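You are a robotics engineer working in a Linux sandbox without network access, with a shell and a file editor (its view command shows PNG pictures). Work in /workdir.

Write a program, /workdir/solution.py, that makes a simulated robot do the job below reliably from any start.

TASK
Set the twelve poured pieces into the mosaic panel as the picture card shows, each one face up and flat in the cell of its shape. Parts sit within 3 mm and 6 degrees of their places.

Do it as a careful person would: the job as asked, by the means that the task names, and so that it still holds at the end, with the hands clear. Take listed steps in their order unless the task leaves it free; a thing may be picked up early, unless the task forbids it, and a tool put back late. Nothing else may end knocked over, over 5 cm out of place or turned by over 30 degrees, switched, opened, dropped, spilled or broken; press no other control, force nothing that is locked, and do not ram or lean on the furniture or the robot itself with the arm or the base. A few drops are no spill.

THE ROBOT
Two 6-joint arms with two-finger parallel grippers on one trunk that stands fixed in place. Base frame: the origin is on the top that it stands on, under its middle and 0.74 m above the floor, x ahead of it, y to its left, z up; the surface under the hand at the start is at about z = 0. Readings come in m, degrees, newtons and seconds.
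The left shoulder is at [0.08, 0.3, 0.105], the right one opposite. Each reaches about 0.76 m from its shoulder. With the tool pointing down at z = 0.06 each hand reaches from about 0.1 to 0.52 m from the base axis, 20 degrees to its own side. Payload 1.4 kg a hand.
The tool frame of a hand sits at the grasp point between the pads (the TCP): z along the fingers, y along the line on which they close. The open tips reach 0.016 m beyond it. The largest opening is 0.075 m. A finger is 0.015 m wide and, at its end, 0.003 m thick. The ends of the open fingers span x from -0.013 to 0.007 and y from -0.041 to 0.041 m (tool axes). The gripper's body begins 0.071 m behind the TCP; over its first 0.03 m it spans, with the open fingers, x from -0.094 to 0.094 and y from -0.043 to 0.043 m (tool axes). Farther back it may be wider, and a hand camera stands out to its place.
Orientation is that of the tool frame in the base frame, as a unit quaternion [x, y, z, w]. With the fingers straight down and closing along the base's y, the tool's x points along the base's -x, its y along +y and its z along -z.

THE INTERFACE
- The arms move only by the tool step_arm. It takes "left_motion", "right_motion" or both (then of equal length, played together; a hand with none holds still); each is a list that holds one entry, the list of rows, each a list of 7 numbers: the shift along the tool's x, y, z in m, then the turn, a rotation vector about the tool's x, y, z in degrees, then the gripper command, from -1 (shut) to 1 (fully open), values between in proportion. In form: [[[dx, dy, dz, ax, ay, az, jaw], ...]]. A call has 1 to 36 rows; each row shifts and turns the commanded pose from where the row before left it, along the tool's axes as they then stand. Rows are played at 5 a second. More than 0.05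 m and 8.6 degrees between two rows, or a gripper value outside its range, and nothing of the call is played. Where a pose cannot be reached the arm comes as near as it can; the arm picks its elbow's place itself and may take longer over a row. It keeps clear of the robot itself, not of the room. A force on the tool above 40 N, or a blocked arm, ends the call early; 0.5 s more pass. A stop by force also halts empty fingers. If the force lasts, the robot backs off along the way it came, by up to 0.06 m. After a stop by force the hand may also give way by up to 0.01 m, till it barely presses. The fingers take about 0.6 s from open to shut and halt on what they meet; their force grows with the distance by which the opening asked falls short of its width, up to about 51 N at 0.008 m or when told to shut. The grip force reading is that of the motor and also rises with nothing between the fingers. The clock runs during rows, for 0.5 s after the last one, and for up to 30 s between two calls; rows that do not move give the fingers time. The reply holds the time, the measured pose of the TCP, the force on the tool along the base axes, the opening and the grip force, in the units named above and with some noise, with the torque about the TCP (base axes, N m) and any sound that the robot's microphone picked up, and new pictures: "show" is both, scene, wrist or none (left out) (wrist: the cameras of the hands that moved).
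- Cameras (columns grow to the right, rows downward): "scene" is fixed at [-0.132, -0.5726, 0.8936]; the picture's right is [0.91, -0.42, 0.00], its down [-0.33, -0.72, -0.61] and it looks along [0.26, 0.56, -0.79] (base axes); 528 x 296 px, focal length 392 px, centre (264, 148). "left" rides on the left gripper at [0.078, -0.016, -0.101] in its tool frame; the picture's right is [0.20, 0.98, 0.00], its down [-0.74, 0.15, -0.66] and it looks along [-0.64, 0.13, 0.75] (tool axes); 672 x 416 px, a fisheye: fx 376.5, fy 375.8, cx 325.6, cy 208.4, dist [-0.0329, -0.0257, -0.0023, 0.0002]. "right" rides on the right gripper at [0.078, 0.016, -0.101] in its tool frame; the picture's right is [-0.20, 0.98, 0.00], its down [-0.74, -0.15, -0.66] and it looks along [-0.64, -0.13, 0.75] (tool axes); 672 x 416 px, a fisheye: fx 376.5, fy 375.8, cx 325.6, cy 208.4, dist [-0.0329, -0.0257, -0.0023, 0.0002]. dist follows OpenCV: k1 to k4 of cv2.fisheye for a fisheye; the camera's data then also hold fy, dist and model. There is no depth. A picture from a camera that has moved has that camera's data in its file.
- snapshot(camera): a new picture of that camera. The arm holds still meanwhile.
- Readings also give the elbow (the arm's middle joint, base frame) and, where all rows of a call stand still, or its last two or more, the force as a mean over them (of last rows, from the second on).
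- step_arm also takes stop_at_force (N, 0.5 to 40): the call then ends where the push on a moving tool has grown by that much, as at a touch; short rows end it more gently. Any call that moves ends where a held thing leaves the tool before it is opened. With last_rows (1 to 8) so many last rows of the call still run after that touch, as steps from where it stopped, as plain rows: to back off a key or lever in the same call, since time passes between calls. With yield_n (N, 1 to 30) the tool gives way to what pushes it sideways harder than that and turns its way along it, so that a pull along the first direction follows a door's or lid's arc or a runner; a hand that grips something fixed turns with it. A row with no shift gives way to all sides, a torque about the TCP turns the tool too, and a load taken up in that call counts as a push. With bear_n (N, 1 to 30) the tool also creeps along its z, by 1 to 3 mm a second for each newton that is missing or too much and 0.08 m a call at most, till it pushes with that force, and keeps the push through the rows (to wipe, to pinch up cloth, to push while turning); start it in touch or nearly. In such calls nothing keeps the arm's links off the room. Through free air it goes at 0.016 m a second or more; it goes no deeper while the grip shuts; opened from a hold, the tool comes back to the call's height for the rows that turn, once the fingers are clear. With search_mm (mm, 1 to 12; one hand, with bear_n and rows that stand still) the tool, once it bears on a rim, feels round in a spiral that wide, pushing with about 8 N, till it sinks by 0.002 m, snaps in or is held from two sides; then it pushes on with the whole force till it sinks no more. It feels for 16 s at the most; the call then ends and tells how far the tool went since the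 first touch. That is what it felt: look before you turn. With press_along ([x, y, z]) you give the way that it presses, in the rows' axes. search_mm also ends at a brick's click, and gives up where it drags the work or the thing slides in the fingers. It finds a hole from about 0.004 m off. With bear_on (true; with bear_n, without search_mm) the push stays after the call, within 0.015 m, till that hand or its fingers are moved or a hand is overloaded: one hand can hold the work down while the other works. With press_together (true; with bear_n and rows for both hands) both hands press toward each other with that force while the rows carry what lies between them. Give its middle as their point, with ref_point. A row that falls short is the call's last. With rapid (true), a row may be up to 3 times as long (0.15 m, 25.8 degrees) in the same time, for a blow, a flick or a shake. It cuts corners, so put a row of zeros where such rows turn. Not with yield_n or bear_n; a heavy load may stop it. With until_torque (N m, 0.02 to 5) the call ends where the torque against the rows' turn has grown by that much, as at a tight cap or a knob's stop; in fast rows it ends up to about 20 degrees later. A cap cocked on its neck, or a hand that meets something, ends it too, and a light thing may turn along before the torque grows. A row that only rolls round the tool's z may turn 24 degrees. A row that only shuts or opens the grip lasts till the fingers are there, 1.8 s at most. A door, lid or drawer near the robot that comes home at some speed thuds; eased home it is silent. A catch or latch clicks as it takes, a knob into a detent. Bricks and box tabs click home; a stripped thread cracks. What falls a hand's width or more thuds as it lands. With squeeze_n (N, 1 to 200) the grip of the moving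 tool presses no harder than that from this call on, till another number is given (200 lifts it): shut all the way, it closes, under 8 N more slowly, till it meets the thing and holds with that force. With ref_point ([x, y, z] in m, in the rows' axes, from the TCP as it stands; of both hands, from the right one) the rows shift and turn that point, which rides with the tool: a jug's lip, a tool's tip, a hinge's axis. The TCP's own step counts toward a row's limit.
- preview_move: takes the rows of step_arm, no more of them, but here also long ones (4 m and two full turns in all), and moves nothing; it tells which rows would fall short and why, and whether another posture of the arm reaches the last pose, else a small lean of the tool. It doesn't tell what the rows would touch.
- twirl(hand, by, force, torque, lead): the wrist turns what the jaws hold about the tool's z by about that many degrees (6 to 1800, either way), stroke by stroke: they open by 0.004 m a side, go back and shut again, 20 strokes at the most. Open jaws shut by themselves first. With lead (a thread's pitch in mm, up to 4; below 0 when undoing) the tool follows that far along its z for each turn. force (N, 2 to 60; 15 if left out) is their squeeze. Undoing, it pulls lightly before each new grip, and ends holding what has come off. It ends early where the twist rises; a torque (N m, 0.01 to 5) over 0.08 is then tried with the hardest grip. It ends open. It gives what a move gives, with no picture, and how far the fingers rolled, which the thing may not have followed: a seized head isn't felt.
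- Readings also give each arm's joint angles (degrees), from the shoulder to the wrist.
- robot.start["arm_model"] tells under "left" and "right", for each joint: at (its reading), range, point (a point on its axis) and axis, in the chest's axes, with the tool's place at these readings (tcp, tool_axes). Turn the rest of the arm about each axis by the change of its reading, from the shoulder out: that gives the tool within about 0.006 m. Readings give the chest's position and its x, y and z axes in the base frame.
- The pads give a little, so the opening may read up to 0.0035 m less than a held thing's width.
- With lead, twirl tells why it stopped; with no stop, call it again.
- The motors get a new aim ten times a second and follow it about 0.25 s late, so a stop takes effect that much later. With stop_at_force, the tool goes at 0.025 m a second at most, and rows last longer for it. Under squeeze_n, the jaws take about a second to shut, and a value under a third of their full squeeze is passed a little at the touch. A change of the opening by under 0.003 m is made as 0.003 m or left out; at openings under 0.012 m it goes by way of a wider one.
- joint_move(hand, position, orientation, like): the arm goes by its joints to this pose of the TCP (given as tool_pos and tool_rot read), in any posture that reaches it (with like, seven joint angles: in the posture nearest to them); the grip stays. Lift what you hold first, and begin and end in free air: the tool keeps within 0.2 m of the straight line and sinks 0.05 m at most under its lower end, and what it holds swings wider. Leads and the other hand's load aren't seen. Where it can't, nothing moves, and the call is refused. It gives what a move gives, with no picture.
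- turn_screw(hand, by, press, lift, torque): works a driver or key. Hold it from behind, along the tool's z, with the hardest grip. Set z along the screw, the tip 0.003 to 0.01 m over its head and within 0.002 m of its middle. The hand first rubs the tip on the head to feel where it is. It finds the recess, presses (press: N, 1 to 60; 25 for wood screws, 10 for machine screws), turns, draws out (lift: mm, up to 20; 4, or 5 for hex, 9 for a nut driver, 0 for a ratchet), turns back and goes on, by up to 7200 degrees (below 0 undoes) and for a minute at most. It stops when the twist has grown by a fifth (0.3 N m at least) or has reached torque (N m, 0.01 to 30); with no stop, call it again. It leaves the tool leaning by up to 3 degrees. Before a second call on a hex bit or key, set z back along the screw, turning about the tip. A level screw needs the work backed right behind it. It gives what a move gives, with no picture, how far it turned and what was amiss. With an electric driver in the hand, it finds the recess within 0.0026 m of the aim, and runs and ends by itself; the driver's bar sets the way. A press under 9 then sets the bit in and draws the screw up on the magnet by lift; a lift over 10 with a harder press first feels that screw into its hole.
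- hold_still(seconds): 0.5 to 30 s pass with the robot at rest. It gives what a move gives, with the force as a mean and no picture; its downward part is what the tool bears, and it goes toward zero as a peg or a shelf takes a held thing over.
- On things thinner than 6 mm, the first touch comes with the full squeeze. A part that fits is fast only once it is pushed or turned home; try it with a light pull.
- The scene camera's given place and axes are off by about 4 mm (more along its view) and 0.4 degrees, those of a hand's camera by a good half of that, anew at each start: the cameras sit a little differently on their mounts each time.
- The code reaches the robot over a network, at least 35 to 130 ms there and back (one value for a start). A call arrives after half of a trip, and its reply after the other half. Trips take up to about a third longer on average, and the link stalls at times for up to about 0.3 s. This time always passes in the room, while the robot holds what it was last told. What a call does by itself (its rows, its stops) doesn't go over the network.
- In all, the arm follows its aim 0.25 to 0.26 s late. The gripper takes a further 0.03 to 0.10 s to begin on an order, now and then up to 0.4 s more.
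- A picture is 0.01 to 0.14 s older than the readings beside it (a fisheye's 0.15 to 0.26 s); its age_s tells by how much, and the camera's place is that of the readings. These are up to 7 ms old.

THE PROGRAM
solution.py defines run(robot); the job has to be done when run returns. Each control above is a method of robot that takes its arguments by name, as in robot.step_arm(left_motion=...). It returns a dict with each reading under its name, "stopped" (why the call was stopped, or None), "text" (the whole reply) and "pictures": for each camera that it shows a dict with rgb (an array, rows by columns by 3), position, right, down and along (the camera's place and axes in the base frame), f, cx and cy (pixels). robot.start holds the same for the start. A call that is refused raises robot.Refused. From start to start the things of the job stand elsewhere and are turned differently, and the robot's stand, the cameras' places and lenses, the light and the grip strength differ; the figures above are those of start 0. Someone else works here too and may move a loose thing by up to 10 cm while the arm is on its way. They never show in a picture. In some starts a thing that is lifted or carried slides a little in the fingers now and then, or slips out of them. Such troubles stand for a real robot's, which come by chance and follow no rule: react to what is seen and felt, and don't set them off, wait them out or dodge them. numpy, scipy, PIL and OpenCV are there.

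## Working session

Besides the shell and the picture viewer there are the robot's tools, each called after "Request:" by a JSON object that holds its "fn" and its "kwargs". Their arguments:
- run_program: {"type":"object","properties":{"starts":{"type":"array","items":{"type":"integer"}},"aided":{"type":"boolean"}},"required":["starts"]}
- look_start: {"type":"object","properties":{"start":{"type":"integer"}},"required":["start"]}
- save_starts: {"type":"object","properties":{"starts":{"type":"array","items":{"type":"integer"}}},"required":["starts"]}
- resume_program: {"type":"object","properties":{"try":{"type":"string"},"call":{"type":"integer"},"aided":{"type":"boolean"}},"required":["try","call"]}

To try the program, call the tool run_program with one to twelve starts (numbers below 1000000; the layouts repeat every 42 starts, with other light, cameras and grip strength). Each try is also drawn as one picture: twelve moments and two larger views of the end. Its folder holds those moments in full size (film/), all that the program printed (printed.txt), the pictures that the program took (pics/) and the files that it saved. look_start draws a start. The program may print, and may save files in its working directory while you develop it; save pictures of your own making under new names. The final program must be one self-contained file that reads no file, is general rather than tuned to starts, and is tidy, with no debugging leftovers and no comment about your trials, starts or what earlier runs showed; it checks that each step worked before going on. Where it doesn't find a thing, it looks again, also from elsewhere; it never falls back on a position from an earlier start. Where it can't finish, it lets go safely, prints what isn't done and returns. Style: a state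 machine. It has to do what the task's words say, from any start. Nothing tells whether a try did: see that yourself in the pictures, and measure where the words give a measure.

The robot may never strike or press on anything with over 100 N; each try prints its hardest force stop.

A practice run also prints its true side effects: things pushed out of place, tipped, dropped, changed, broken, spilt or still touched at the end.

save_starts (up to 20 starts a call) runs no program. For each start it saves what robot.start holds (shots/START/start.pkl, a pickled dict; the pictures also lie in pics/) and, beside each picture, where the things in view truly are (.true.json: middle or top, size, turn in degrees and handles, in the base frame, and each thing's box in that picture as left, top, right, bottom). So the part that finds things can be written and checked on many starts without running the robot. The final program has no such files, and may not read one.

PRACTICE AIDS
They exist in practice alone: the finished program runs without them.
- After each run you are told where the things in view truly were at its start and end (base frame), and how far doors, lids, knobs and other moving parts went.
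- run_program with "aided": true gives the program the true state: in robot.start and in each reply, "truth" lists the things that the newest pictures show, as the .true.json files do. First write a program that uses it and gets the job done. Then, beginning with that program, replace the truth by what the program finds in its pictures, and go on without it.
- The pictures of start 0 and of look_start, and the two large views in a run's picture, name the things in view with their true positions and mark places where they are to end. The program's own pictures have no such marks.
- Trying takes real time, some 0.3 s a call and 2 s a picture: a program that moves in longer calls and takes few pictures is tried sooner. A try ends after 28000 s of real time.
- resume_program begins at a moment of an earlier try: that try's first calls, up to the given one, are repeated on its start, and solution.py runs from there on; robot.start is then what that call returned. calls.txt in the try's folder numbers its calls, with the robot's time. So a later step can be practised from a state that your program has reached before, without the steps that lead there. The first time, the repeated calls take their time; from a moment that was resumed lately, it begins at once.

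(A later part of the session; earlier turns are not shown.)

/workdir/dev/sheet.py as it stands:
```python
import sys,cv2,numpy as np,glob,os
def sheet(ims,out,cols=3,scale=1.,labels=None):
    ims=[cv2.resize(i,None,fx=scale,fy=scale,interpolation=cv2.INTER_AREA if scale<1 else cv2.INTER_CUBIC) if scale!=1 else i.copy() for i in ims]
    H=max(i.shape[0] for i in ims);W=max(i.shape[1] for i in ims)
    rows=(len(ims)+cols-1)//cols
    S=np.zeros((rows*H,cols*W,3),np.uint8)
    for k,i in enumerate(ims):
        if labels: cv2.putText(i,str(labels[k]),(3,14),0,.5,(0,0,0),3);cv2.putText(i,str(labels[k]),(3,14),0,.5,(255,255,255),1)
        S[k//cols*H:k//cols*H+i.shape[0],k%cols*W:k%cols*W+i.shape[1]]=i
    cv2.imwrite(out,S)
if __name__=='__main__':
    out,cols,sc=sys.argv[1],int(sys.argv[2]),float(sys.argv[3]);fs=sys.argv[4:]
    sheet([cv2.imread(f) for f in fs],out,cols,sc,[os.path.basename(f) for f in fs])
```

```bash
cd /workdir && cat src/g_plan.py src/h_job.py
```

```text
# ---------------------------------------------------------------- planning

TRAVEL = 50 * MM
SHALLOW, DEEP = 5 * MM, 11 * MM
FINGER_FACE = np.array([(x, 0, z) for z in np.arange(0, 16.1, 1)
                        for x in np.linspace(-7.2 - 0.3 * (16 - z), 5.3, 9)]) * MM
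# Balls that cover the hand: x, y, z and radius (mm, tool axes); the last is the camera.
HAND_BALLS = np.array([*((x, y, -70, 28) for x in (-70, -20) for y in (-45, 0, 45)),
                       *((-44, 0, z, 36) for z in (-115, -160, -200)),
                       *((-22, y, -32, 18) for y in (-35, 35)),
                       (30, 0, -110, 28), (78, 0, -101, 30)]) * MM


def pinches(outline):
    """Ways to pinch an outline: (cost, whether a pad lies flush on a side, frame, width).

    The frame lies midway between the pads and has the tool's axes.
    """
    rim = outline.rim(0.25 * MM)
    flush = [(normal, True) for normal in outline.normals]
    askew = [(about_z(angle)[:2, 0], False) for angle in np.arange(0, 180, 12) * DEG]
    ways = []
    for closing, on_side in flush + askew:
        sideways = np.array([-closing[1], closing[0]])
        along, across = rim @ closing, rim @ sideways
        side = across[along > along.max() - 0.02 * MM]
        options = []
        for offset in np.arange(-12, 13) * MM:
            core, pad = (along[np.abs(across - offset) < half] for half in (2 * MM, 7 * MM))
            slants = np.array([pad.max() - core.max(), core.min() - pad.min()]) / (5 * MM)
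            if slants.max() < 0.3 and np.ptp(core) < OPEN - 9 * MM and (
                    not on_side or side.min() + 5 * MM < offset < side.max() - 5 * MM):
                cost = 4 * slants.sum() + (offset / (11 * MM)) ** 2 + (0 if on_side else 1)
                options.append((cost, offset, (core.max() + core.min()) / 2, np.ptp(core)))
        if options:
            cost, offset, middle, width = min(options)
            yaw = np.arctan2(-closing[0], closing[1])
            ways += [(cost, on_side, lying(*(offset * sideways + middle * closing), yaw + flip) @ pose(DOWN), width)
                     for flip in (0, np.pi)]
    return ways


class Grasp:
    """The tool's pose in a piece's frame, leaning about the closing line, its tips at a depth."""

    def __init__(self, pinch, lean, depth):
        cost, _, frame, self.width = pinch
        face = FINGER_FACE @ about_y(lean).T
        face = face[face[:, 2] > face[:, 2].max() - depth]
        self.tool = frame @ pose(about_y(lean), (-face[:, 0].mean(), 0, depth - THICKNESS - face[:, 2].max()))
        self.depth = depth
        self.cost = cost + (lean / (14 * DEG)) ** 2
        self.gap = min(OPEN, self.width + 16 * MM)


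PINCHES = [pinches(shape.outline) for shape in SHAPES]
FINE_GRASPS = [[Grasp(pinch, lean * DEG, SHALLOW) for pinch in ways if pinch[1] for lean in (0, -10, 10, -20)]
               for ways in PINCHES]
FIRM_GRASPS = [[Grasp(pinch, lean * DEG, DEEP) for pinch in ways for lean in (0, -15, 15, -25, 25, -33, -40)]
               for ways in PINCHES]


def raised(p, by):
    return shift(z=by) @ p


Plan = collections.namedtuple("Plan", "cost piece side grasp spot")


def cheapest(plans):
    return sorted((plan for plan in plans if plan.cost < np.inf), key=lambda plan: plan.cost)


class Planner:
    """Rates postures and finds ways between them that keep clear of what stands about.

    A plan takes a piece to a spot on the table, or, where spot is None, into its cell.
    """

    def __init__(self, world):
        self.world = world
        self.barred = set()

    def table_room(self, points, but=None):
        """How far points are, in plan view, from the panel and the pieces on the table."""
        gaps = [np.ones(points.shape[:-1])]
        for thing in self.world.belief.known - {but}:
            place = self.world.place(thing)
            if thing == PANEL or length(points[..., :2] - place[:2, 3]).min() < 0.12:
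                gaps.append((BOARD if thing == PANEL else SHAPES[thing].outline).outside(moved(inverse(place), points)))
        return np.min(gaps, axis=0)

    def clearance(self, side, joints):
        """The least room round the hand and the forearm."""
        (_, elbow, bend, wrist), tool = skeleton(side, joints)
        centres = np.concatenate([moved(tool, HAND_BALLS[:, :3]), [elbow, (elbow + bend) / 2, bend, wrist]])
        radii = np.r_[HAND_BALLS[:, 3], [0.04] * 4]
        floor = np.full(len(centres), 0.004)
        low = centres[:, 2] - radii < 0.035
        if low.any():
            floor[low] += 0.016 * (self.table_room(centres[low]) < radii[low])
            floor[low] += 0.01 * (self.world.clutter_room(centres[low]) < radii[low])
        posts = [((0, 0), 0.045, 0.1), (arm_base(side)[:2], 0.05, 0.15), (arm_base(-side)[:2], 0.09, 0.45)]
        posts += [(middle, BOTTLE_RADIUS + 12 * MM, BOTTLE_HEIGHT) for middle in self.world.bottles]
        gaps = [np.maximum(length(centres[:, :2] - middle) - radius, centres[:, 2] - top) for middle, radius, top in posts]
        if self.world.card is not None:
            gaps.append(CARD.outside(moved(inverse(self.world.card), centres)) - 4 * MM)
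        return (np.min([centres[:, 2] - floor, *gaps], axis=0) - radii).min()

    def rate(self, side, tool, lift):
        """What it costs to work at a pose and to rise from it; infinite where that can't be."""
        joints = [self.world.belief.joints(side, raised(tool, by)) for by in (0, lift)]
        spare = min(map(slack, joints))
        room = self.clearance(side, joints[0]) if spare > 3 * DEG else -1
        if room < 0:
            return np.inf
        return 3 * ramp(-spare, -16 * DEG, -3 * DEG) ** 2 + 4 * ramp(-room, -0.02, 0) ** 2

    def pick_cost(self, side, piece, grasp, place):
        """The cost of having the open fingers round a piece at a place."""
        tool = place @ grasp.tool
        cost = np.inf if (side, grasp) in self.barred else self.rate(side, tool, TRAVEL)
        if cost < np.inf and place[2, 3] < FLOOR / 2:
            tips = moved(tool, np.array([(x, y * (grasp.gap / 2 + 3 * MM), TIP) for x in (-0.01, 0.006) for y in (-1, 1)]))
            cost += 8 * ramp(-self.table_room(tips, piece).min(), -0.01, 0.002) ** 2
            cost += 2.5 * ramp(-self.world.clutter_room(tips).min(), -0.02, 0)
        return cost

    def set_costs(self, piece):
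        """Plans with the cost of setting a piece; it is least with the camera facing the panel's middle."""
        plans = []
        for side, grasp in itertools.product(SIDES.values(), FINE_GRASPS[piece]):
            tool = SHAPES[piece].seat @ grasp.tool
            facing_out = ramp(-tool[:2, 0] @ tool[:2, 3], -0.03, 0.08)
            cost = grasp.cost + self.rate(side, self.world.place(PANEL) @ tool, TRAVEL - FLOOR) + 1.5 * facing_out
            plans.append(Plan(cost, piece, side, grasp, None))
        return cheapest(plans)

    def transfers(self, piece):
        """Plans that take a piece right into its cell."""
        return cheapest(plan._replace(cost=plan.cost + self.pick_cost(plan.side, piece, plan.grasp, self.world.place(piece)))
                        for plan in self.set_costs(piece))

    def free_spots(self, piece):
        """Free places on the table within easy reach, each with a cost for the want of room."""
        points = at_height(lattice(np.arange(0.14, 0.47, 0.02), np.arange(-0.4, 0.41, 0.02)).reshape(-1, 2), 0)
        room = np.minimum(self.table_room(points, piece), self.world.clutter_room(points))
        spots = []
        for k in np.argsort(-room):
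            if room[k] > 0.043 and all(length(points[k, :2] - other) > 0.055 for _, other in spots):
                spots.append((3 * ramp(-room[k], -0.07, -0.043), points[k, :2]))
        return spots

    def relocations(self, piece):
        """Plans that lay a piece down where it can be taken better."""
        place, onward = self.world.place(piece), self.set_costs(piece)[:8]
        picks = cheapest(Plan(0.5 * grasp.cost + self.pick_cost(side, piece, grasp, place), piece, side, grasp, None)
                         for side, grasp in itertools.product(SIDES.values(), FIRM_GRASPS[piece]))
        picks = [plan for side in SIDES.values() for plan in [pick for pick in picks if pick.side == side][:4]]
        plans = []
        for (crowding, point), yaw in itertools.product(self.free_spots(piece) if picks else [], YAWS[::4]):
            spot = lying(*point, yaw)
            way = length(point - place[:2, 3]) + length(point - self.world.place(PANEL)[:2, 3])
            firsts = cheapest(pick._replace(cost=pick.cost + self.pick_cost(pick.side, piece, pick.grasp, spot)) for pick in picks)
            if firsts:
                then = min([20 + 30 * way] + [plan.cost + self.pick_cost(plan.side, piece, plan.grasp, spot) for plan in onward])
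                plans.append(firsts[0]._replace(cost=firsts[0].cost + then + crowding + 2 * way + 2, spot=spot))
        return cheapest(plans)

    def route(self, side, start, end):
        """Postures along a level way from one to another, drawn in or raised if need be."""
        def tucked(joints, radius, rise):
            tool = tool_at(side, joints)
            out = tool[:2, 3] - arm_base(side)[:2]
            return joints_for(side, shift(*(unit(out) * (radius - length(out))), rise) @ tool)

        def leg(a, b):
            count = int(np.abs(b - a).max() / (7.5 * DEG)) + 1
            low, high = tool_at(side, a)[2, 3], tool_at(side, b)[2, 3]
            for part in np.arange(1, count + 1) / count:
                between = a + (b - a) * part
                tool = tool_at(side, between)
                level = joints_for(side, raised(tool, max(0, low + (high - low) * part - tool[2, 3])))
                yield level if slack(level) > 0 else between

        wanted = min(0.015, self.clearance(side, start), self.clearance(side, end)) - 2 * MM
        ways = []
        for radius, rise in ((None, 0), (0.3, 0), (0.24, 0.04), (0.24, 0.12)):
            stops = [start, *([tucked(start, radius, rise), tucked(end, radius, rise)] if radius else []), end]
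            way = [joints for a, b in zip(stops, stops[1:]) for joints in leg(a, b)]
            room = min(self.clearance(side, joints) if slack(joints) > -2 * DEG else -1 for joints in way)
            if room > wanted:
                return way
            ways.append((room, way))
        return max(ways, key=lambda option: option[0])[1]


# ---------------------------------------------------------------- the job

HOME = np.array([0, -5, 100, 85, 90, 0]) * DEG
PARKED = np.array([-35, -5, 100, 85, 90, 0]) * DEG
# Postures in which the camera looks straight down from high up, past either side of the hand.
OUTLOOKS = np.array([(bearing, -5, 100, 85, 130, -90) for bearing in (-30, 10, 40)]
                    + [(bearing, -5, 100, 85, 50, 90) for bearing in (35, -5, -45)]) * DEG
TRIES = 8
SEARCHES = 3


class Job:
    """The state machine: each state does one step, checks it and returns the next state."""

    def __init__(self, robot):
        self.robot = robot
        self.arms = {side: Arm(robot, hand) for hand, side in SIDES.items()}
        self.arm = self.arms[1]
        self.world = World()
        self.belief = self.world.belief
        self.planner = Planner(self.world)
        self.plan = None
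        self.piece = None
        self.origin = None
        self.tries = collections.Counter()
        self.searches = 0
        self.mishaps = 0
        self.confirmed = set()

    def run(self):
        state = self.survey
        while state:
            say(state.__name__, self.piece)  #D
            try:
                state = state()
            except (Interrupted, self.robot.Refused) as reason:
                say("  interrupted:", reason)  #D
                self.mishaps += 1
                state = self.recover if self.mishaps < 40 else None
        undone = sorted(set(range(PANEL)) - self.confirmed)
        print(f"Not done: pieces {undone} are not seen flat in their cells." if undone else "All twelve pieces are set.")

    # ------------------------------------------------------------ moves

    def steer(self, tool, **pace):
        self.arm.head_for(self.belief.joints(self.arm.side, tool), **pace)

    def aimed_tool(self):
        return self.belief.tool(self.arm.side, self.arm.goal)

    def height(self, tool):
        """How high the lowest point of the fingers and their load is at a pose of the tool."""
        points = FINGER_FACE if self.world.held is None else moved(self.world.in_hand, SHAPES[self.world.held].solid.corners)
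        return moved(tool, points)[:, 2].min()

    def above(self, tool, height=TRAVEL):
        return raised(tool, height - self.height(tool))

    def rise(self):
        if self.height(self.aimed_tool()) < TRAVEL - 8 * MM:
            self.steer(self.above(self.aimed_tool()), stride=0.015)

    def travel(self, joints):
        self.rise()
        for posture in self.planner.route(self.arm.side, self.arm.goal, joints):
            self.arm.head_for(posture)

    def travel_above(self, tool):
        self.travel(self.belief.joints(self.arm.side, self.above(tool)))

    def look(self, free=True):
        self.arm.play(free=free)
        self.belief.arm_at(self.arm.side, self.arm.joints)
        return View(self.arm)

    def park(self):
        if np.abs(self.arm.joints - PARKED).max() > 3 * DEG:
            self.travel(PARKED)
            self.arm.play(look=False)

    def use(self, side):
        if side != self.arm.side:
            self.park()
            self.arm = self.arms[side]

    def look_from(self, side, joints, gap=0):
        self.use(side)
        self.rise()
        self.arm.gap = gap
        self.travel(joints)
        return self.look()

    def outlooks(self, places):
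        """(side, posture) pairs for looking about, first those that show most round some places."""
        points = np.concatenate([moved(levelled(place), at_height(PATCH[::4, ::4].reshape(-1, 2) * 2, 0)) for place in places])
        postures = [(side, joints + (13 * DEG * self.searches, 0, 0, 0, 0, 0) * np.sign(-joints[0]))
                    for side in self.arms for joints in OUTLOOKS]

        def worth(outlook):
            side, joints = outlook
            view = self.sample_views[side]
            return view.shows(moved(inverse(tool_at(side, joints)), points)).mean() + 0.1 * (side == self.arm.side)
        return sorted(postures, key=worth, reverse=True)

    def is_holding(self):
        return self.world.held is not None and self.arm.opening > 0.02

    def let_go(self):
        self.arm.gap = self.arm.opening + 6.5 * MM
        self.arm.wait(4)
        self.world.held = None

    def feasible(self, plan):
        """Asks the robot whether it would follow a plan, with some play round both ends."""
        self.use(plan.side)
        start = self.world.place(plan.piece) @ plan.grasp.tool
        goal = self.world.place(PANEL) @ SHAPES[plan.piece].seat if plan.spot is None else plan.spot
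        postures = [self.arm.joints]
        for tool in (start, goal @ plan.grasp.tool):
            hover = self.belief.joints(plan.side, self.above(tool))
            way = self.planner.route(plan.side, postures[-1], hover)
            postures += way[::-1][::len(way) // 11 + 1][::-1]
            postures += [self.belief.joints(plan.side, shift(x * MM, y * MM, -2 * MM) @ tool)
                         for x, y in ((4, 4), (-4, 4), (-4, -4), (4, -4))] + [hover]
        self.arm.gap = plan.grasp.gap
        return self.arm.can_follow(postures[1:])

    # ------------------------------------------------------------ states

    def survey(self):
        """Calibrates both cameras and maps the table."""
        first = {side: View(arm) for side, arm in self.arms.items()}
        for arm in self.arms.values():
            arm.jump(HOME)
        views, self.sample_views = [], {}
        for side in (-1, 1):
            trial = [first.pop(side)]
            for joints in OUTLOOKS:
                if trial and calibrate(trial + [self.look_from(side, joints, OPEN)]):
                    trial = []
                views.append(self.look_from(side, joints))
            self.sample_views[side] = views[-1]
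        self.world.take_in(views)
        self.world.find_obstacles(views)
        say("  missing", self.world.missing(), "card", self.world.card is not None, "bottles", len(self.world.bottles))  #D
        return self.search if self.world.missing() else self.choose

    def search(self):
        """Looks from above for what is missing, first round where it was last known."""
        for side, joints in self.outlooks([self.belief.place(thing) for thing in self.world.missing()]):
            self.world.take_in([self.look_from(side, joints)])
            if not self.world.missing():
                return self.choose
        self.searches += 1
        return self.choose

    def choose(self):
        """Picks the next piece and the way to move it."""
        world = self.world
        if PANEL in world.missing():
            return self.search if self.searches < SEARCHES else self.finish
        for self.piece in set(world.on_panel) - set(world.seated()):
            if self.tries[self.piece] < TRIES:
                return self.examine
        pieces = [piece for piece in world.loose() if self.tries[piece] < TRIES]
        plans = cheapest(plan._replace(cost=plan.cost + 2 * (plan.side != self.arm.side))
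                         for piece in pieces for plan in self.planner.transfers(piece))
        for piece in pieces:
            if not plans or plans[0].cost > 7:
                plans = cheapest(plans + self.planner.relocations(piece))
                if plans and plans[0].cost < 14:
                    break
        if not plans:
            return self.search if world.missing() and self.searches < SEARCHES else self.check
        self.plan, self.piece = plans[0], plans[0].piece
        say("  plan", self.plan.piece, self.plan.side, "cost %.1f" % self.plan.cost, None if self.plan.spot is None else self.plan.spot[:2, 3])  #D
        if self.feasible(self.plan):
            return self.reach
        self.planner.barred.add((self.plan.side, self.plan.grasp))
        return self.choose

    def reach(self):
        """Hovers over the piece and makes sure of its place."""
        self.tries[self.piece] += 1
        expected = self.world.place(self.piece)
        self.travel_above(expected @ self.plan.grasp.tool)
        view = self.look()
        self.belief.loosen(self.piece, 2 * MM)
        if self.piece not in self.world.take_in([view]):
            self.world.forget(self.piece)
            return self.search
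        change = step_between(expected, self.world.place(self.piece))
        return self.grip if length(change[:2]) < 0.018 and abs(change[5]) < 10 * DEG else self.choose

    def grip(self):
        """Lowers the fingers round the piece, shuts them and lifts it."""
        world, grasp = self.world, self.plan.grasp
        self.steer(raised(world.place(self.piece) @ grasp.tool, 8 * MM), stride=0.02)
        for _ in range(5):
            self.steer(world.place(self.piece) @ grasp.tool, rows=2)
            self.belief.loosen(self.piece, 0.5 * MM)
            if not world.track(self.look(), self.piece):
                return self.choose
            error = step_between(world.place(self.piece) @ grasp.tool, world.tool(self.arm))
            sunk = self.height(world.place(self.piece) @ grasp.tool) - self.height(world.tool(self.arm))
            say("  error", error / UNITS, "sunk %.1f" % (sunk / MM))  #D
            if abs(error[0]) < 1.8 * MM and abs(error[1]) < 4 * MM and -0.8 * MM < sunk < 1.2 * MM:
                break
            if sunk < -3 * MM:
                self.steer(raised(world.place(self.piece) @ grasp.tool, 8 * MM), rows=2)
        self.origin = world.place(self.piece)
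        seen = inverse(world.tool(self.arm)) @ self.origin
        world.forget(self.piece)
        world.held, world.in_hand = self.piece, shift(y=(inverse(grasp.tool) - seen)[1, 3]) @ seen
        self.arm.gap = 0
        self.arm.wait(3)
        self.rise()
        view = self.look()
        if not self.is_holding():
            return self.recover
        if not world.track_held(view, [doubt_of(2, 1.5, 1.2, 6), doubt_of(5, 4, 12, 12)]):
            return self.put_back
        say("  held", step_between(inverse(grasp.tool), world.in_hand) / UNITS)  #D
        return self.carry if self.plan.spot is None else self.lay_down

    def over_cell(self, height):
        """The tool's pose that holds the piece level over its cell, its underside at a height."""
        return raised(self.world.place(PANEL) @ SHAPES[self.piece].seat, height - FLOOR) @ inverse(self.world.in_hand)

    def sight_cell(self, free=True):
        """Looks at the held piece and the panel; gives the state to go to if something is amiss."""
        world = self.world
        view = self.look(free)
        if not self.is_holding():
            return self.recover
        world.track_held(view, [doubt_of(0.4, 0.4, 0.8, 0.8), doubt_of(4, 3, 10, 8)])
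        self.belief.loosen(PANEL, 0.3 * MM)
        if not world.track(view, PANEL) and not (world.find_panel([view]) and world.track(view, PANEL)):
            world.forget(PANEL)
            return self.put_back
        slid = step_between(inverse(self.plan.grasp.tool), world.in_hand)
        if length(slid[3:5]) > 12 * DEG or slid[2] > 4 * MM or self.planner.rate(self.arm.side, self.over_cell(FLOOR), 0) == np.inf:
            return self.put_back
        return None

    def held_place(self):
        return inverse(self.world.place(PANEL)) @ self.world.tool(self.arm) @ self.world.in_hand

    def carry(self):
        """Brings the piece over its cell."""
        for _ in range(3):
            self.travel_above(self.over_cell(FLOOR))
            amiss = self.sight_cell()
            if amiss or SHAPES[self.piece].misfit(self.held_place())[0] < 0.015:
                return amiss or self.insert
        return self.put_back

    def insert(self):
        """Lets the piece down between the ribs, looking before and after each try."""
        shape = SHAPES[self.piece]
        self.steer(self.over_cell(35 * MM), stride=0.01)
        for attempt in range(5):
            self.steer(self.over_cell(RIB_TOP + 3 * MM), rows=3)
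            amiss = self.sight_cell()
            if amiss:
                return amiss
            say("  near", step_between(shape.seat, self.held_place()) / UNITS)  #D
            if shape.misfit(self.held_place())[0] > 3 * MM and attempt < 4:
                continue
            tips = moved(self.over_cell(0), FINGER_FACE)[:, 2].min()
            low = np.clip(FLOOR + THICKNESS - 0.8 * MM - tips, RIB_TOP - 3.5 * MM, RIB_TOP + 1 * MM)
            self.steer(self.over_cell(low), rows=3)
            for k in range(12 if attempt > 1 else 0):
                self.steer(shift(*(about_z(k * np.pi / 3)[:2, 0] * 1.5 * MM * (k < 11))) @ self.over_cell(low))
            amiss = self.sight_cell(free=False)
            if amiss:
                return amiss
            sideways, height = shape.misfit(self.held_place())
            say("  in", step_between(shape.seat, self.held_place()) / UNITS, "%.1f %.1f" % (sideways / MM, height / MM))  #D
            if sideways < 0.9 * MM or (sideways < 1.6 * MM and height < RIB_TOP - FLOOR - 1 * MM):
                break
        if sideways > 3 * MM:
            return self.put_back
        self.world.on_panel[self.piece] = raised(self.held_place(), 4 * MM)
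        self.let_go()
        return self.inspect

    def inspect(self):
        """Rises and sees whether the piece lies flat in its cell."""
        world = self.world
        self.rise()
        view = self.look()
        self.belief.loosen(PANEL, 0.5 * MM)
        if not world.track(view, PANEL):
            return self.examine
        if not world.confirm(view, self.piece):
            return self.examine
        for piece in world.seated():
            world.confirm(view, piece)
        return self.choose

    def examine(self):
        """Looks closely at a piece on the panel that isn't known to be seated."""
        world, shape = self.world, SHAPES[self.piece]
        self.tries[self.piece] += 1
        top = levelled(world.place(self.piece), FLOOR + THICKNESS + TIP)
        stances = [(self.planner.rate(side, tool, TRAVEL) + (side != self.arm.side), side, tool)
                   for side in self.arms for tool in (top @ lying(0, 0, yaw) @ pose(DOWN @ about_y(lean * DEG))
                                                      for yaw in YAWS[::3] for lean in (0, -15))]
        for _, side, tool in sorted(stances, key=lambda stance: stance[0])[:3]:
            view = self.look_from(side, self.belief.joints(side, self.above(tool, 0.06)), OPEN)
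            if PANEL in world.take_in([view]):
                if world.confirm(view, self.piece):
                    self.confirmed.add(self.piece)
                    return self.choose
                if world.locate_on_panel(view, self.piece):
                    say("  askew", step_between(shape.seat, world.on_panel[self.piece]) / UNITS)  #D
                    self.stance = tool
                    return self.choose if shape.is_seated(world.on_panel[self.piece]) else self.rub_in
        world.forget(self.piece)
        return self.search

    def rub_in(self):
        """Sets the fingertips on a piece that rests on the ribs and slides it home."""
        world = self.world
        seat, lies = world.place(PANEL) @ SHAPES[self.piece].seat, world.place(self.piece)
        hold = inverse(levelled(lies)) @ self.stance
        top = moved(lies, np.array([0, 0, THICKNESS]))[2]
        self.arm.gap = 14 * MM
        self.steer(self.above(levelled(lies) @ hold, top + 6 * MM), rows=3)
        self.arm.play(look=False)
        self.steer(self.above(levelled(lies) @ hold, top - 3 * MM), rows=3)
        self.steer(self.above(levelled(seat) @ hold, top - 4 * MM), rows=4, stride=2 * MM)
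        for k in range(14):
            circling = shift(*(about_z(k * np.pi / 3)[:2, 0] * 3 * MM * (k < 13)))
            self.steer(circling @ self.above(levelled(seat) @ hold, top - 4 * MM - k * 0.25 * MM))
        self.arm.play(look=False, free=False)
        self.belief.loosen(PANEL, 3 * MM)
        return self.inspect

    def put_back(self):
        """Gives up the way that was planned for the held piece, and returns it to where it lay."""
        self.planner.barred.add((self.plan.side, self.plan.grasp))
        self.plan = self.plan._replace(spot=self.origin)
        return self.lay_down

    def lay_down(self):
        """Lays the held piece on the table."""
        world, tool = self.world, self.plan.spot @ self.plan.grasp.tool
        self.travel_above(tool)
        view = self.look()
        if not self.is_holding():
            return self.recover
        world.track_held(view, [doubt_of(0.4, 0.4, 0.8, 0.8), doubt_of(4, 3, 10, 8)])
        world.take_in([view])
        self.steer(self.above(tool, 6 * MM), stride=0.015)
        self.arm.play(look=False)
        self.steer(self.above(tool, -1 * MM), rows=3)
        self.belief.enter(self.piece, tool @ world.in_hand, 0.004)
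        self.let_go()
        self.rise()
        found = world.take_in([self.look()])
        if self.piece not in found:
            world.forget(self.piece)
        if self.plan.spot is not self.origin:
            self.planner.barred -= set(itertools.product(self.arms, FINE_GRASPS[self.piece] + FIRM_GRASPS[self.piece]))
        return self.search if world.missing() else self.choose

    def recover(self):
        """After a mishap: rises clear, takes stock of what is held, and goes on from there."""
        world, arm = self.world, self.arm
        arm.rows, arm.goal = [], arm.joints
        self.belief.arm_at(arm.side, arm.joints)
        if world.held is not None and not self.is_holding():
            lost, place = world.held, world.tool(arm) @ world.in_hand
            say("  lost", lost, place[:3, 3])  #D
            self.belief.enter(lost, place)
            world.forget(lost)
            on_panel = inverse(world.place(PANEL)) @ place
            if RIB_FIELD.outside(on_panel[:2, 3]) < 0:
                world.on_panel[lost] = levelled(on_panel, RIB_TOP)
        elif self.plan:
            self.planner.barred.add((self.plan.side, self.plan.grasp))
        self.rise()
        arm.play(look=False, free=False)
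        arm.jump(arm.joints)
        if world.held is not None:
            return self.put_back
        arm.gap = OPEN
        world.take_in([self.look()])
        return self.search if world.missing() else self.choose

    def check(self):
        """Looks at the whole panel once more; a piece that doesn't show seated is examined."""
        world = self.world
        for side, joints in self.outlooks([world.place(PANEL)])[:4]:
            if set(world.seated()) <= self.confirmed:
                break
            view = self.look_from(side, joints)
            if PANEL in world.take_in([view]):
                self.confirmed |= {piece for piece in world.seated() if world.confirm(view, piece)}
        for self.piece in set(world.seated()) - self.confirmed:
            if self.tries[self.piece] < TRIES:
                return self.examine
        return self.finish

    def finish(self):
        self.park()


def run(robot):
    Job(robot).run()
```

```bash
cd /workdir && cat dev/lib.py dev/rec.py dev/t.py dev/build.py dev/layouts.py
```

```text
import glob,pickle,json,sys,time,os
sys.path.insert(0,'/workdir/dev')
NOTES=[]
def note(*a): NOTES.append(a)
def say(*a): print(*a)
for _f in sorted(glob.glob('/workdir/src/[a-z]_*.py')): exec(compile(open(_f).read(),_f,'exec'))
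from sheet import sheet
np.set_printoptions(precision=2,suppress=True,linewidth=170)
UNITS=np.array([MM]*3+[DEG]*3)
def rd(o,h): return pose(Rotation.from_quat(o[h+'_tool_rot']).as_matrix(),o[h+'_tool_pos'])
def campose(p):
    u,_,v=np.linalg.svd(np.array([p['right'],p['down'],p['along']]).T);return pose(u@v,p['position'])
def logpics(run):
    return [(i,h,p,o) for i,(n,kw,o) in enumerate(pickle.load(open('/workdir/runs/'+run+'/log.pkl','rb'))) for h,p in o.get('pictures',{}).items() if h!='scene']
def shot(s): return pickle.load(open(f'/workdir/shots/{s}/start.pkl','rb'))
SZ=[(46, 48), (56, 56), (60, 40), (53, 56), (51, 58), (52, 55), (59, 52), (49, 56), (38, 45), (54, 48), (57, 55), (57, 41)]
def truth_poses(tr):
    out={}
    for t in tr:
        if 'piece' in t['name']:
            k=int(np.argmin(np.abs(np.array(SZ)-1000*np.array(t['size'][:2])).sum(1)));c=SHAPES[k].outline.corners
            out[k]=lying(*t['centre'][:2],t['yaw']*DEG,t['foot_top_z'][0])@shift(*-(c.min(0)+c.max(0))/2)
        elif 'panel' in t['name']: out[12]=lying(*t['centre'][:2],t['yaw']*DEG)
        elif 'card' in t['name']: out['card']=lying(*t['centre'][:2],t['yaw']*DEG)
    return out
def canvas(p,s=2,g=1): return cv2.resize((255*(p['rgb'][...,::-1]/255.)**g).astype(np.uint8),None,fx=s,fy=s,interpolation=cv2.INTER_CUBIC)
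def dots(im,uv,col=(0,0,255),s=2,r=1):
    for q in uv:
        if abs(q).max()<3000: cv2.circle(im,tuple(((q+.5)*s-.5).round().astype(int).tolist()),r,col,-1)
def drawfit(im,v,f,s=2,r=1,col=(0,255,0)):
    if f.count>=12:
        uv=v.pixels(moved(f.pose,f.points));dots(im,uv[f.agrees],col,s,r);dots(im,uv[~f.agrees],(0,0,255),s,r)
class Stub:
    def __init__(s,start): s.start=start
def load(run):
    d=glob.glob('/workdir/runs/'+run+'*')[0];L,N=pickle.load(open(d+'/log.pkl','rb'))
    files={h:sorted(glob.glob(d+f'/pics/*_{h}.png')) for h in ('left','right','scene')};cnt={h:0 for h in files}
    for n,kw,o in L:
        for h,p in o.get('pictures',{}).items():
            p['file']=files[h][cnt[h]];cnt[h]+=1
    return L,N
def full(o):
    o=dict(o);o['pictures']={h:dict(p,rgb=cv2.imread(p['file'])[...,::-1]) for h,p in o.get('pictures',{}).items()};return o
def alltruth(L):
    out={}
    for n,kw,o in L[::-1]: out.update(truth_poses(o.get('truth',[])))
    return out


# ---------------------------------------------------------------- dev harness
import pickle, time, traceback
NOTES = []
REC = []


def note(kind, *a):
    if kind == "fit":
        view, thing, fit = a
        uv = view.pixels(moved(fit.pose, fit.points)).astype(np.float16) if fit.count >= 12 else None
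        a = (view.call, view.arm.hand, thing, fit.pose, fit.support, fit.count, uv, fit.agrees if uv is not None else None)
    NOTES.append((len(REC[0].log) - 1 if REC else 0, kind, *a))


UNITS = np.array([MM] * 3 + [DEG] * 3)
plain_view = View.__init__


def view_init(s, arm):
    plain_view(s, arm); s.call = len(REC[0].log) - 1 if REC else 0


View.__init__ = view_init
SAID = []


def say(*a):
    line = '%d ' % (len(REC[0].log) - 1) + ' '.join(str(x) for x in a)
    SAID.append(line)


class Rec:
    def __init__(s, robot):
        s.r = robot; s.start = robot.start; s.Refused = robot.Refused; s.log = [('start', {}, s.slim(robot.start))]; s.last = robot.start

    def slim(s, o):
        o = dict(o); o['pictures'] = {h: {k: v for k, v in p.items() if k != 'rgb'} for h, p in o.get('pictures', {}).items()}
        return o

    def __getattr__(s, name):
        f = getattr(s.r, name)

        def g(**kw):
            o = f(**kw); s.log.append((name, kw, s.slim(o))); s.last = o; return o
        return g


SZ = [(46, 48), (56, 56), (60, 40), (53, 56), (51, 58), (52, 55), (59, 52), (49, 56), (38, 45), (54, 48), (57, 55), (57, 41)]


def truth_poses(tr):
    out = {}
    for t in tr:
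        if 'piece' in t['name']:
            k = int(np.argmin(np.abs(np.array(SZ) - 1000 * np.array(t['size'][:2])).sum(1))); c = SHAPES[k].outline.corners
            out[k] = lying(*t['centre'][:2], t['yaw'] * DEG, t['foot_top_z'][0]) @ shift(*-(c.min(0) + c.max(0)) / 2)
        elif 'panel' in t['name']: out[12] = lying(*t['centre'][:2], t['yaw'] * DEG)
        elif 'card' in t['name']: out['card'] = lying(*t['centre'][:2], t['yaw'] * DEG)
    return out


plain_run = run


def run(robot):
    np.set_printoptions(precision=2, suppress=True, linewidth=150)
    r = Rec(robot); REC.append(r)
    try:
        plain_run(r)
    except Exception:
        print(traceback.format_exc()[-900:]); SAID.append(traceback.format_exc())
    finally:
        open('said.txt', 'w').write('\n'.join(SAID) + '\n')
        import collections, resource
        print(dict(collections.Counter(l.split()[1] for l in SAID if l.split(' ')[1].isalpha())), 'cpu %.0f' % time.process_time(), 'MB', resource.getrusage(resource.RUSAGE_SELF).ru_maxrss // 1024)
        print([l[:90] for l in SAID if 'interrupted' in l][:5])
        pickle.dump((r.log, NOTES), open('log.pkl', 'wb'))
from lib import *
run='009_start2'
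L,N=load(run);arms={h:Arm(Stub(full(L[0][2])),h) for h in SIDES}
for n in N:
    if n[1]=='camera': arms[n[2]].camera=n[3]
views=[];TR=alltruth(L[:17]);w=World()
for n,kw,o in L[1:17]:
    for h in o['pictures']:
        arms[h].read(full(o));v=View(arms[h]);views.append(v)
t=time.time();print(w.take_in(views),time.time()-t);w.find_obstacles(views);print(time.time()-t)
for k in range(13): print(k,(step_between(TR[k],w.place(k))/UNITS)[[0,1,5]])
print([(n[2],round(n[4])) for n in NOTES if n[0]=='update'])
p=Planner(w);t=time.time();R=p.relocations(3);print(time.time()-t,len(R),R[0].cost,R[0].spot[:2,3],len(p.free_spots(3)))
# seated pieces
ims=[]
for call,seated in ((78,[10,6,5,7,0,3,1]),(115,[10,6,5,7,0,3,1,2,9,4,8]),(126,list(range(12))),(51,[10,6,5,7])):
    o=full(L[call][2]);h=list(o['pictures'])[0];a=arms[h];a.read(o);v=View(a);w.belief.arm_at(a.side,a.joints)
    for k in seated: w.forget(k)
    w.on_panel={k:SHAPES[k].seat for k in seated}
    del NOTES[:];t=time.time();print(w.track(v,PANEL),time.time()-t,[w.confirm(v,k) for k in seated],w.track(v,PANEL))
    print([(n[2],round(n[3].support,2),n[3].count) for n in NOTES if n[0]=='fit'])
    print([(step_between(SHAPES[k].seat,w.on_panel[k])/UNITS)[[0,1,5]].round(1).tolist() for k in seated])
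    im=canvas(a.picture,2,.8);drawfit(im,v,[n[3] for n in NOTES if n[0]=='fit'][-1]);ims.append(im[:600])
sheet(ims[:3],'/tmp/a.png',1)
import sys,glob,re
mode=sys.argv[1]
s=''.join(open(f).read() for f in sorted(glob.glob('/workdir/src/[a-z]_*.py')))
if mode=='final':
    s=''.join(l for l in s.splitlines(True) if not l.rstrip().endswith('#D'))
else:
    for f in sys.argv[2:]: s+='\n\n'+open(f).read()
    s+=open('/workdir/dev/rec.py').read()
compile(s,'solution.py','exec');open('/workdir/solution.py','w').write(s);print(len(s.splitlines()),'lines')
import json,pickle,cv2,numpy as np
SZ=[(46, 48), (56, 56), (60, 40), (53, 56), (51, 58), (52, 55), (59, 52), (49, 56), (38, 45), (54, 48), (57, 55), (57, 41)]
def things(i):
    out={}
    for c in ['scene','left','right']:
        for x in json.load(open(f'/workdir/shots/{i}/pics/000_{c}.true.json'))['things']:
            out[(x['name'],tuple(x['centre']))]=x
    return list(out.values())
if __name__=='__main__':
    tiles=[]
    S=300
    for i in range(42):
        im=np.full((260,400,3),255,np.uint8)
        def px(p): return (int(200-p[1]*S),int(235-p[0]*S))
        s=pickle.load(open(f'/workdir/shots/{i}/start.pkl','rb'))
        for y in (.3,-.3):
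            cv2.circle(im,px((.06,y)),int(.05*S),(0,0,0),1)
            cv2.circle(im,px((.06,y)),int(.5*S),(200,200,200),1)
        cv2.circle(im,px((0,0)),int(.04*S),(0,0,0),1)
        for h in ('left','right'): cv2.drawMarker(im,px(s[h+'_tool_pos']),(255,0,0),0,8)
        for x in things(i):
            a=np.radians(x['yaw']);R=np.array([[np.cos(a),-np.sin(a)],[np.sin(a),np.cos(a)]])
            q=np.array([[1,1],[1,-1],[-1,-1],[-1,1]])*np.array(x['size'][:2])/2@R.T+x['centre'][:2]
            col=(0,0,255) if 'piece' in x['name'] else (0,120,0) if 'panel' in x['name'] else (255,0,255) if 'card' in x['name'] else (100,100,100)
            cv2.polylines(im,[np.array([px(p) for p in q])],True,col,1)
            if 'piece' in x['name']:
                k=SZ.index(tuple(int(1000*v) for v in x['size'][:2]))
                p=px(x['centre']);cv2.putText(im,str(k),(p[0]-5,p[1]+4),0,.33,(0,0,0))
        cv2.putText(im,str(i),(3,15),0,.5,(0,0,0))
        cv2.rectangle(im,(0,0),(399,259),(0,0,0))
        tiles.append(im)
    tiles+= [tiles[0]*0]*6
    cv2.imwrite('/tmp/a.png',np.vstack([np.hstack(tiles[i:i+4]) for i in range(0,24,4)]))
    cv2.imwrite('/tmp/b.png',np.vstack([np.hstack(tiles[i:i+4]) for i in range(24,44,4)]))
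    names={}
    for i in range(42):
        for x in things(i): names.setdefault(x['name'],[]).append((i,x))
    for n,v in names.items(): print(n,len(v),v[0])
    for i,x in names['picture card']: print(i,x)
    P=np.array([x['centre'] for i,x in names['poured mosaic piece']]);print(P.min(0),P.max(0))
```

```bash
cd /workdir && sed -i 's/((78,/((77,/' dev/t.py && cd dev && python t.py && cd .. && python dev/build.py dev
```

```text
{np.int64(0), np.int64(1), np.int64(2), np.int64(3), np.int64(4), np.int64(5), np.int64(6), np.int64(7), np.int64(8), np.int64(9), np.int64(10), np.int64(11), 12} 7.862389087677002
10.72963571548462
0 [ 1.39  5.07 -0.  ]
1 [-0.62  5.75  1.04]
2 [3.74 3.69 0.24]
3 [ 5.93 -1.11  0.67]
4 [ 5.67 -2.98  0.75]
5 [-0.72  2.71  0.34]
6 [-1.96 -4.77  0.65]
7 [ 1.77  4.43 -0.29]
8 [-4.32  3.35  0.48]
9 [ 1.22 -4.7   0.45]
10 [2.89 0.25 0.61]
11 [-6.   -3.56  0.64]
12 [4.63 0.31 0.34]
[(12, 3), (12, 10), (12, 5), (12, 4), (12, 9), (12, 7), (np.int64(3), 5), (np.int64(10), 5), (np.int64(3), 0), (np.int64(1), 2), (np.int64(11), 1), (np.int64(10), 0), (np.int64(6), 4), (np.int64(4), 2), (np.int64(3), 3), (np.int64(1), 4), (np.int64(0), 1), (12, 4), (np.int64(11), 2), (np.int64(9), 3), (np.int64(8), 1), (np.int64(4), 3), (12, 9), (np.int64(7), 5), (np.int64(5), 2), (np.int64(1), 38), (12, 5), (np.int64(7), 4), (np.int64(6), 7), (np.int64(5), 3), (np.int64(2), 1), (np.int64(1), 5), (np.int64(11), 4), (np.int64(4), 1), (np.int64(2), 0), (12, 2), (np.int64(9), 1), (np.int64(7), 1), (np.int64(4), 11), (np.int64(0), 7), (12, 8), (np.int64(11), 19), (np.int64(9), 1), (np.int64(8), 1), (np.int64(5), 3), (np.int64(4), 6), (12, 7), (np.int64(9), 1), (np.int64(8), 3), (np.int64(5), 8), (np.int64(2), 8)]
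0.8517787456512451 116 4.608865635703538 [0.22 0.22] 25
True 0.7483654022216797 [True, True, True, None, True, True, True] True
[(12, np.float64(0.77), 835), (('seat', 10), np.float64(1.0), 58), (('seat', 6), np.float64(1.0), 36), (('seat', 5), np.float64(1.0), 59), (('seat', 0), np.float64(1.0), 45), (('seat', 3), np.float64(1.0), 74), (('seat', 1), np.float64(0.99), 72), (12, np.float64(0.86), 836)]
[[0.6, 0.4, -0.1], [0.0, -0.2, 0.3], [0.2, 1.0, -0.1], [0.0, 0.0, 0.0], [0.3, -0.2, -0.1], [0.5, 0.0, -0.4], [-0.2, -0.3, 0.2]]
True 0.6101508140563965 [True, True, True, True, None, None, None, None, True, True, True] True
[(12, np.float64(0.77), 792), (('seat', 10), np.float64(1.0), 72), (('seat', 6), np.float64(1.0), 68), (('seat', 5), np.float64(0.91), 66), (('seat', 7), np.float64(1.0), 69), (('seat', 9), np.float64(0.82), 60), (('seat', 4), np.float64(0.95), 43), (('seat', 8), np.float64(0.98), 59), (12, np.float64(0.88), 798)]
[[0.4, 0.4, 0.2], [-0.3, -0.1, 0.3], [0.5, -0.6, -0.1], [0.2, 0.7, -0.1], [0.0, 0.0, 0.0], [0.0, 0.0, 0.0], [0.0, 0.0, 0.0], [0.0, 0.0, 0.0], [0.6, 0.6, -0.2], [-0.2, -0.1, -0.2], [-0.7, 0.1, 0.2]]
True 0.5128979682922363 [None, None, None, None, True, True, None, True, True, True, True, True] True
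[(12, np.float64(0.73), 536), (('seat', 4), np.float64(0.98), 46), (('seat', 5), np.float64(0.9), 49), (('seat', 7), np.float64(0.91), 35), (('seat', 8), np.float64(0.98), 58), (('seat', 9), np.float64(1.0), 68), (('seat', 10), np.float64(0.97), 68), (('seat', 11), np.float64(0.97), 68), (12, np.float64(0.86), 540)]
[[0.0, 0.0, 0.0], [0.0, 0.0, 0.0], [0.0, 0.0, 0.0], [0.0, 0.0, 0.0], [-0.1, -0.1, 0.2], [0.5, -0.4, 0.1], [0.0, 0.0, 0.0], [-0.0, 0.1, 0.0], [-0.8, 0.4, -0.2], [0.4, 0.8, -0.3], [-0.3, -0.3, -0.1], [1.4, 0.2, -0.0]]
True 0.07248806953430176 [True, True, True, True] True
[(12, np.float64(0.81), 857), (('seat', 10), np.float64(0.98), 55), (('seat', 6), np.float64(1.0), 55), (('seat', 5), np.float64(1.0), 66), (('seat', 7), np.float64(1.0), 70), (12, np.float64(0.9), 854)]
[[0.1, 0.3, 0.4], [-0.5, -0.8, 0.8], [-0.8, -0.1, 0.3], [-0.2, -0.7, 0.3]]
1739 lines
```

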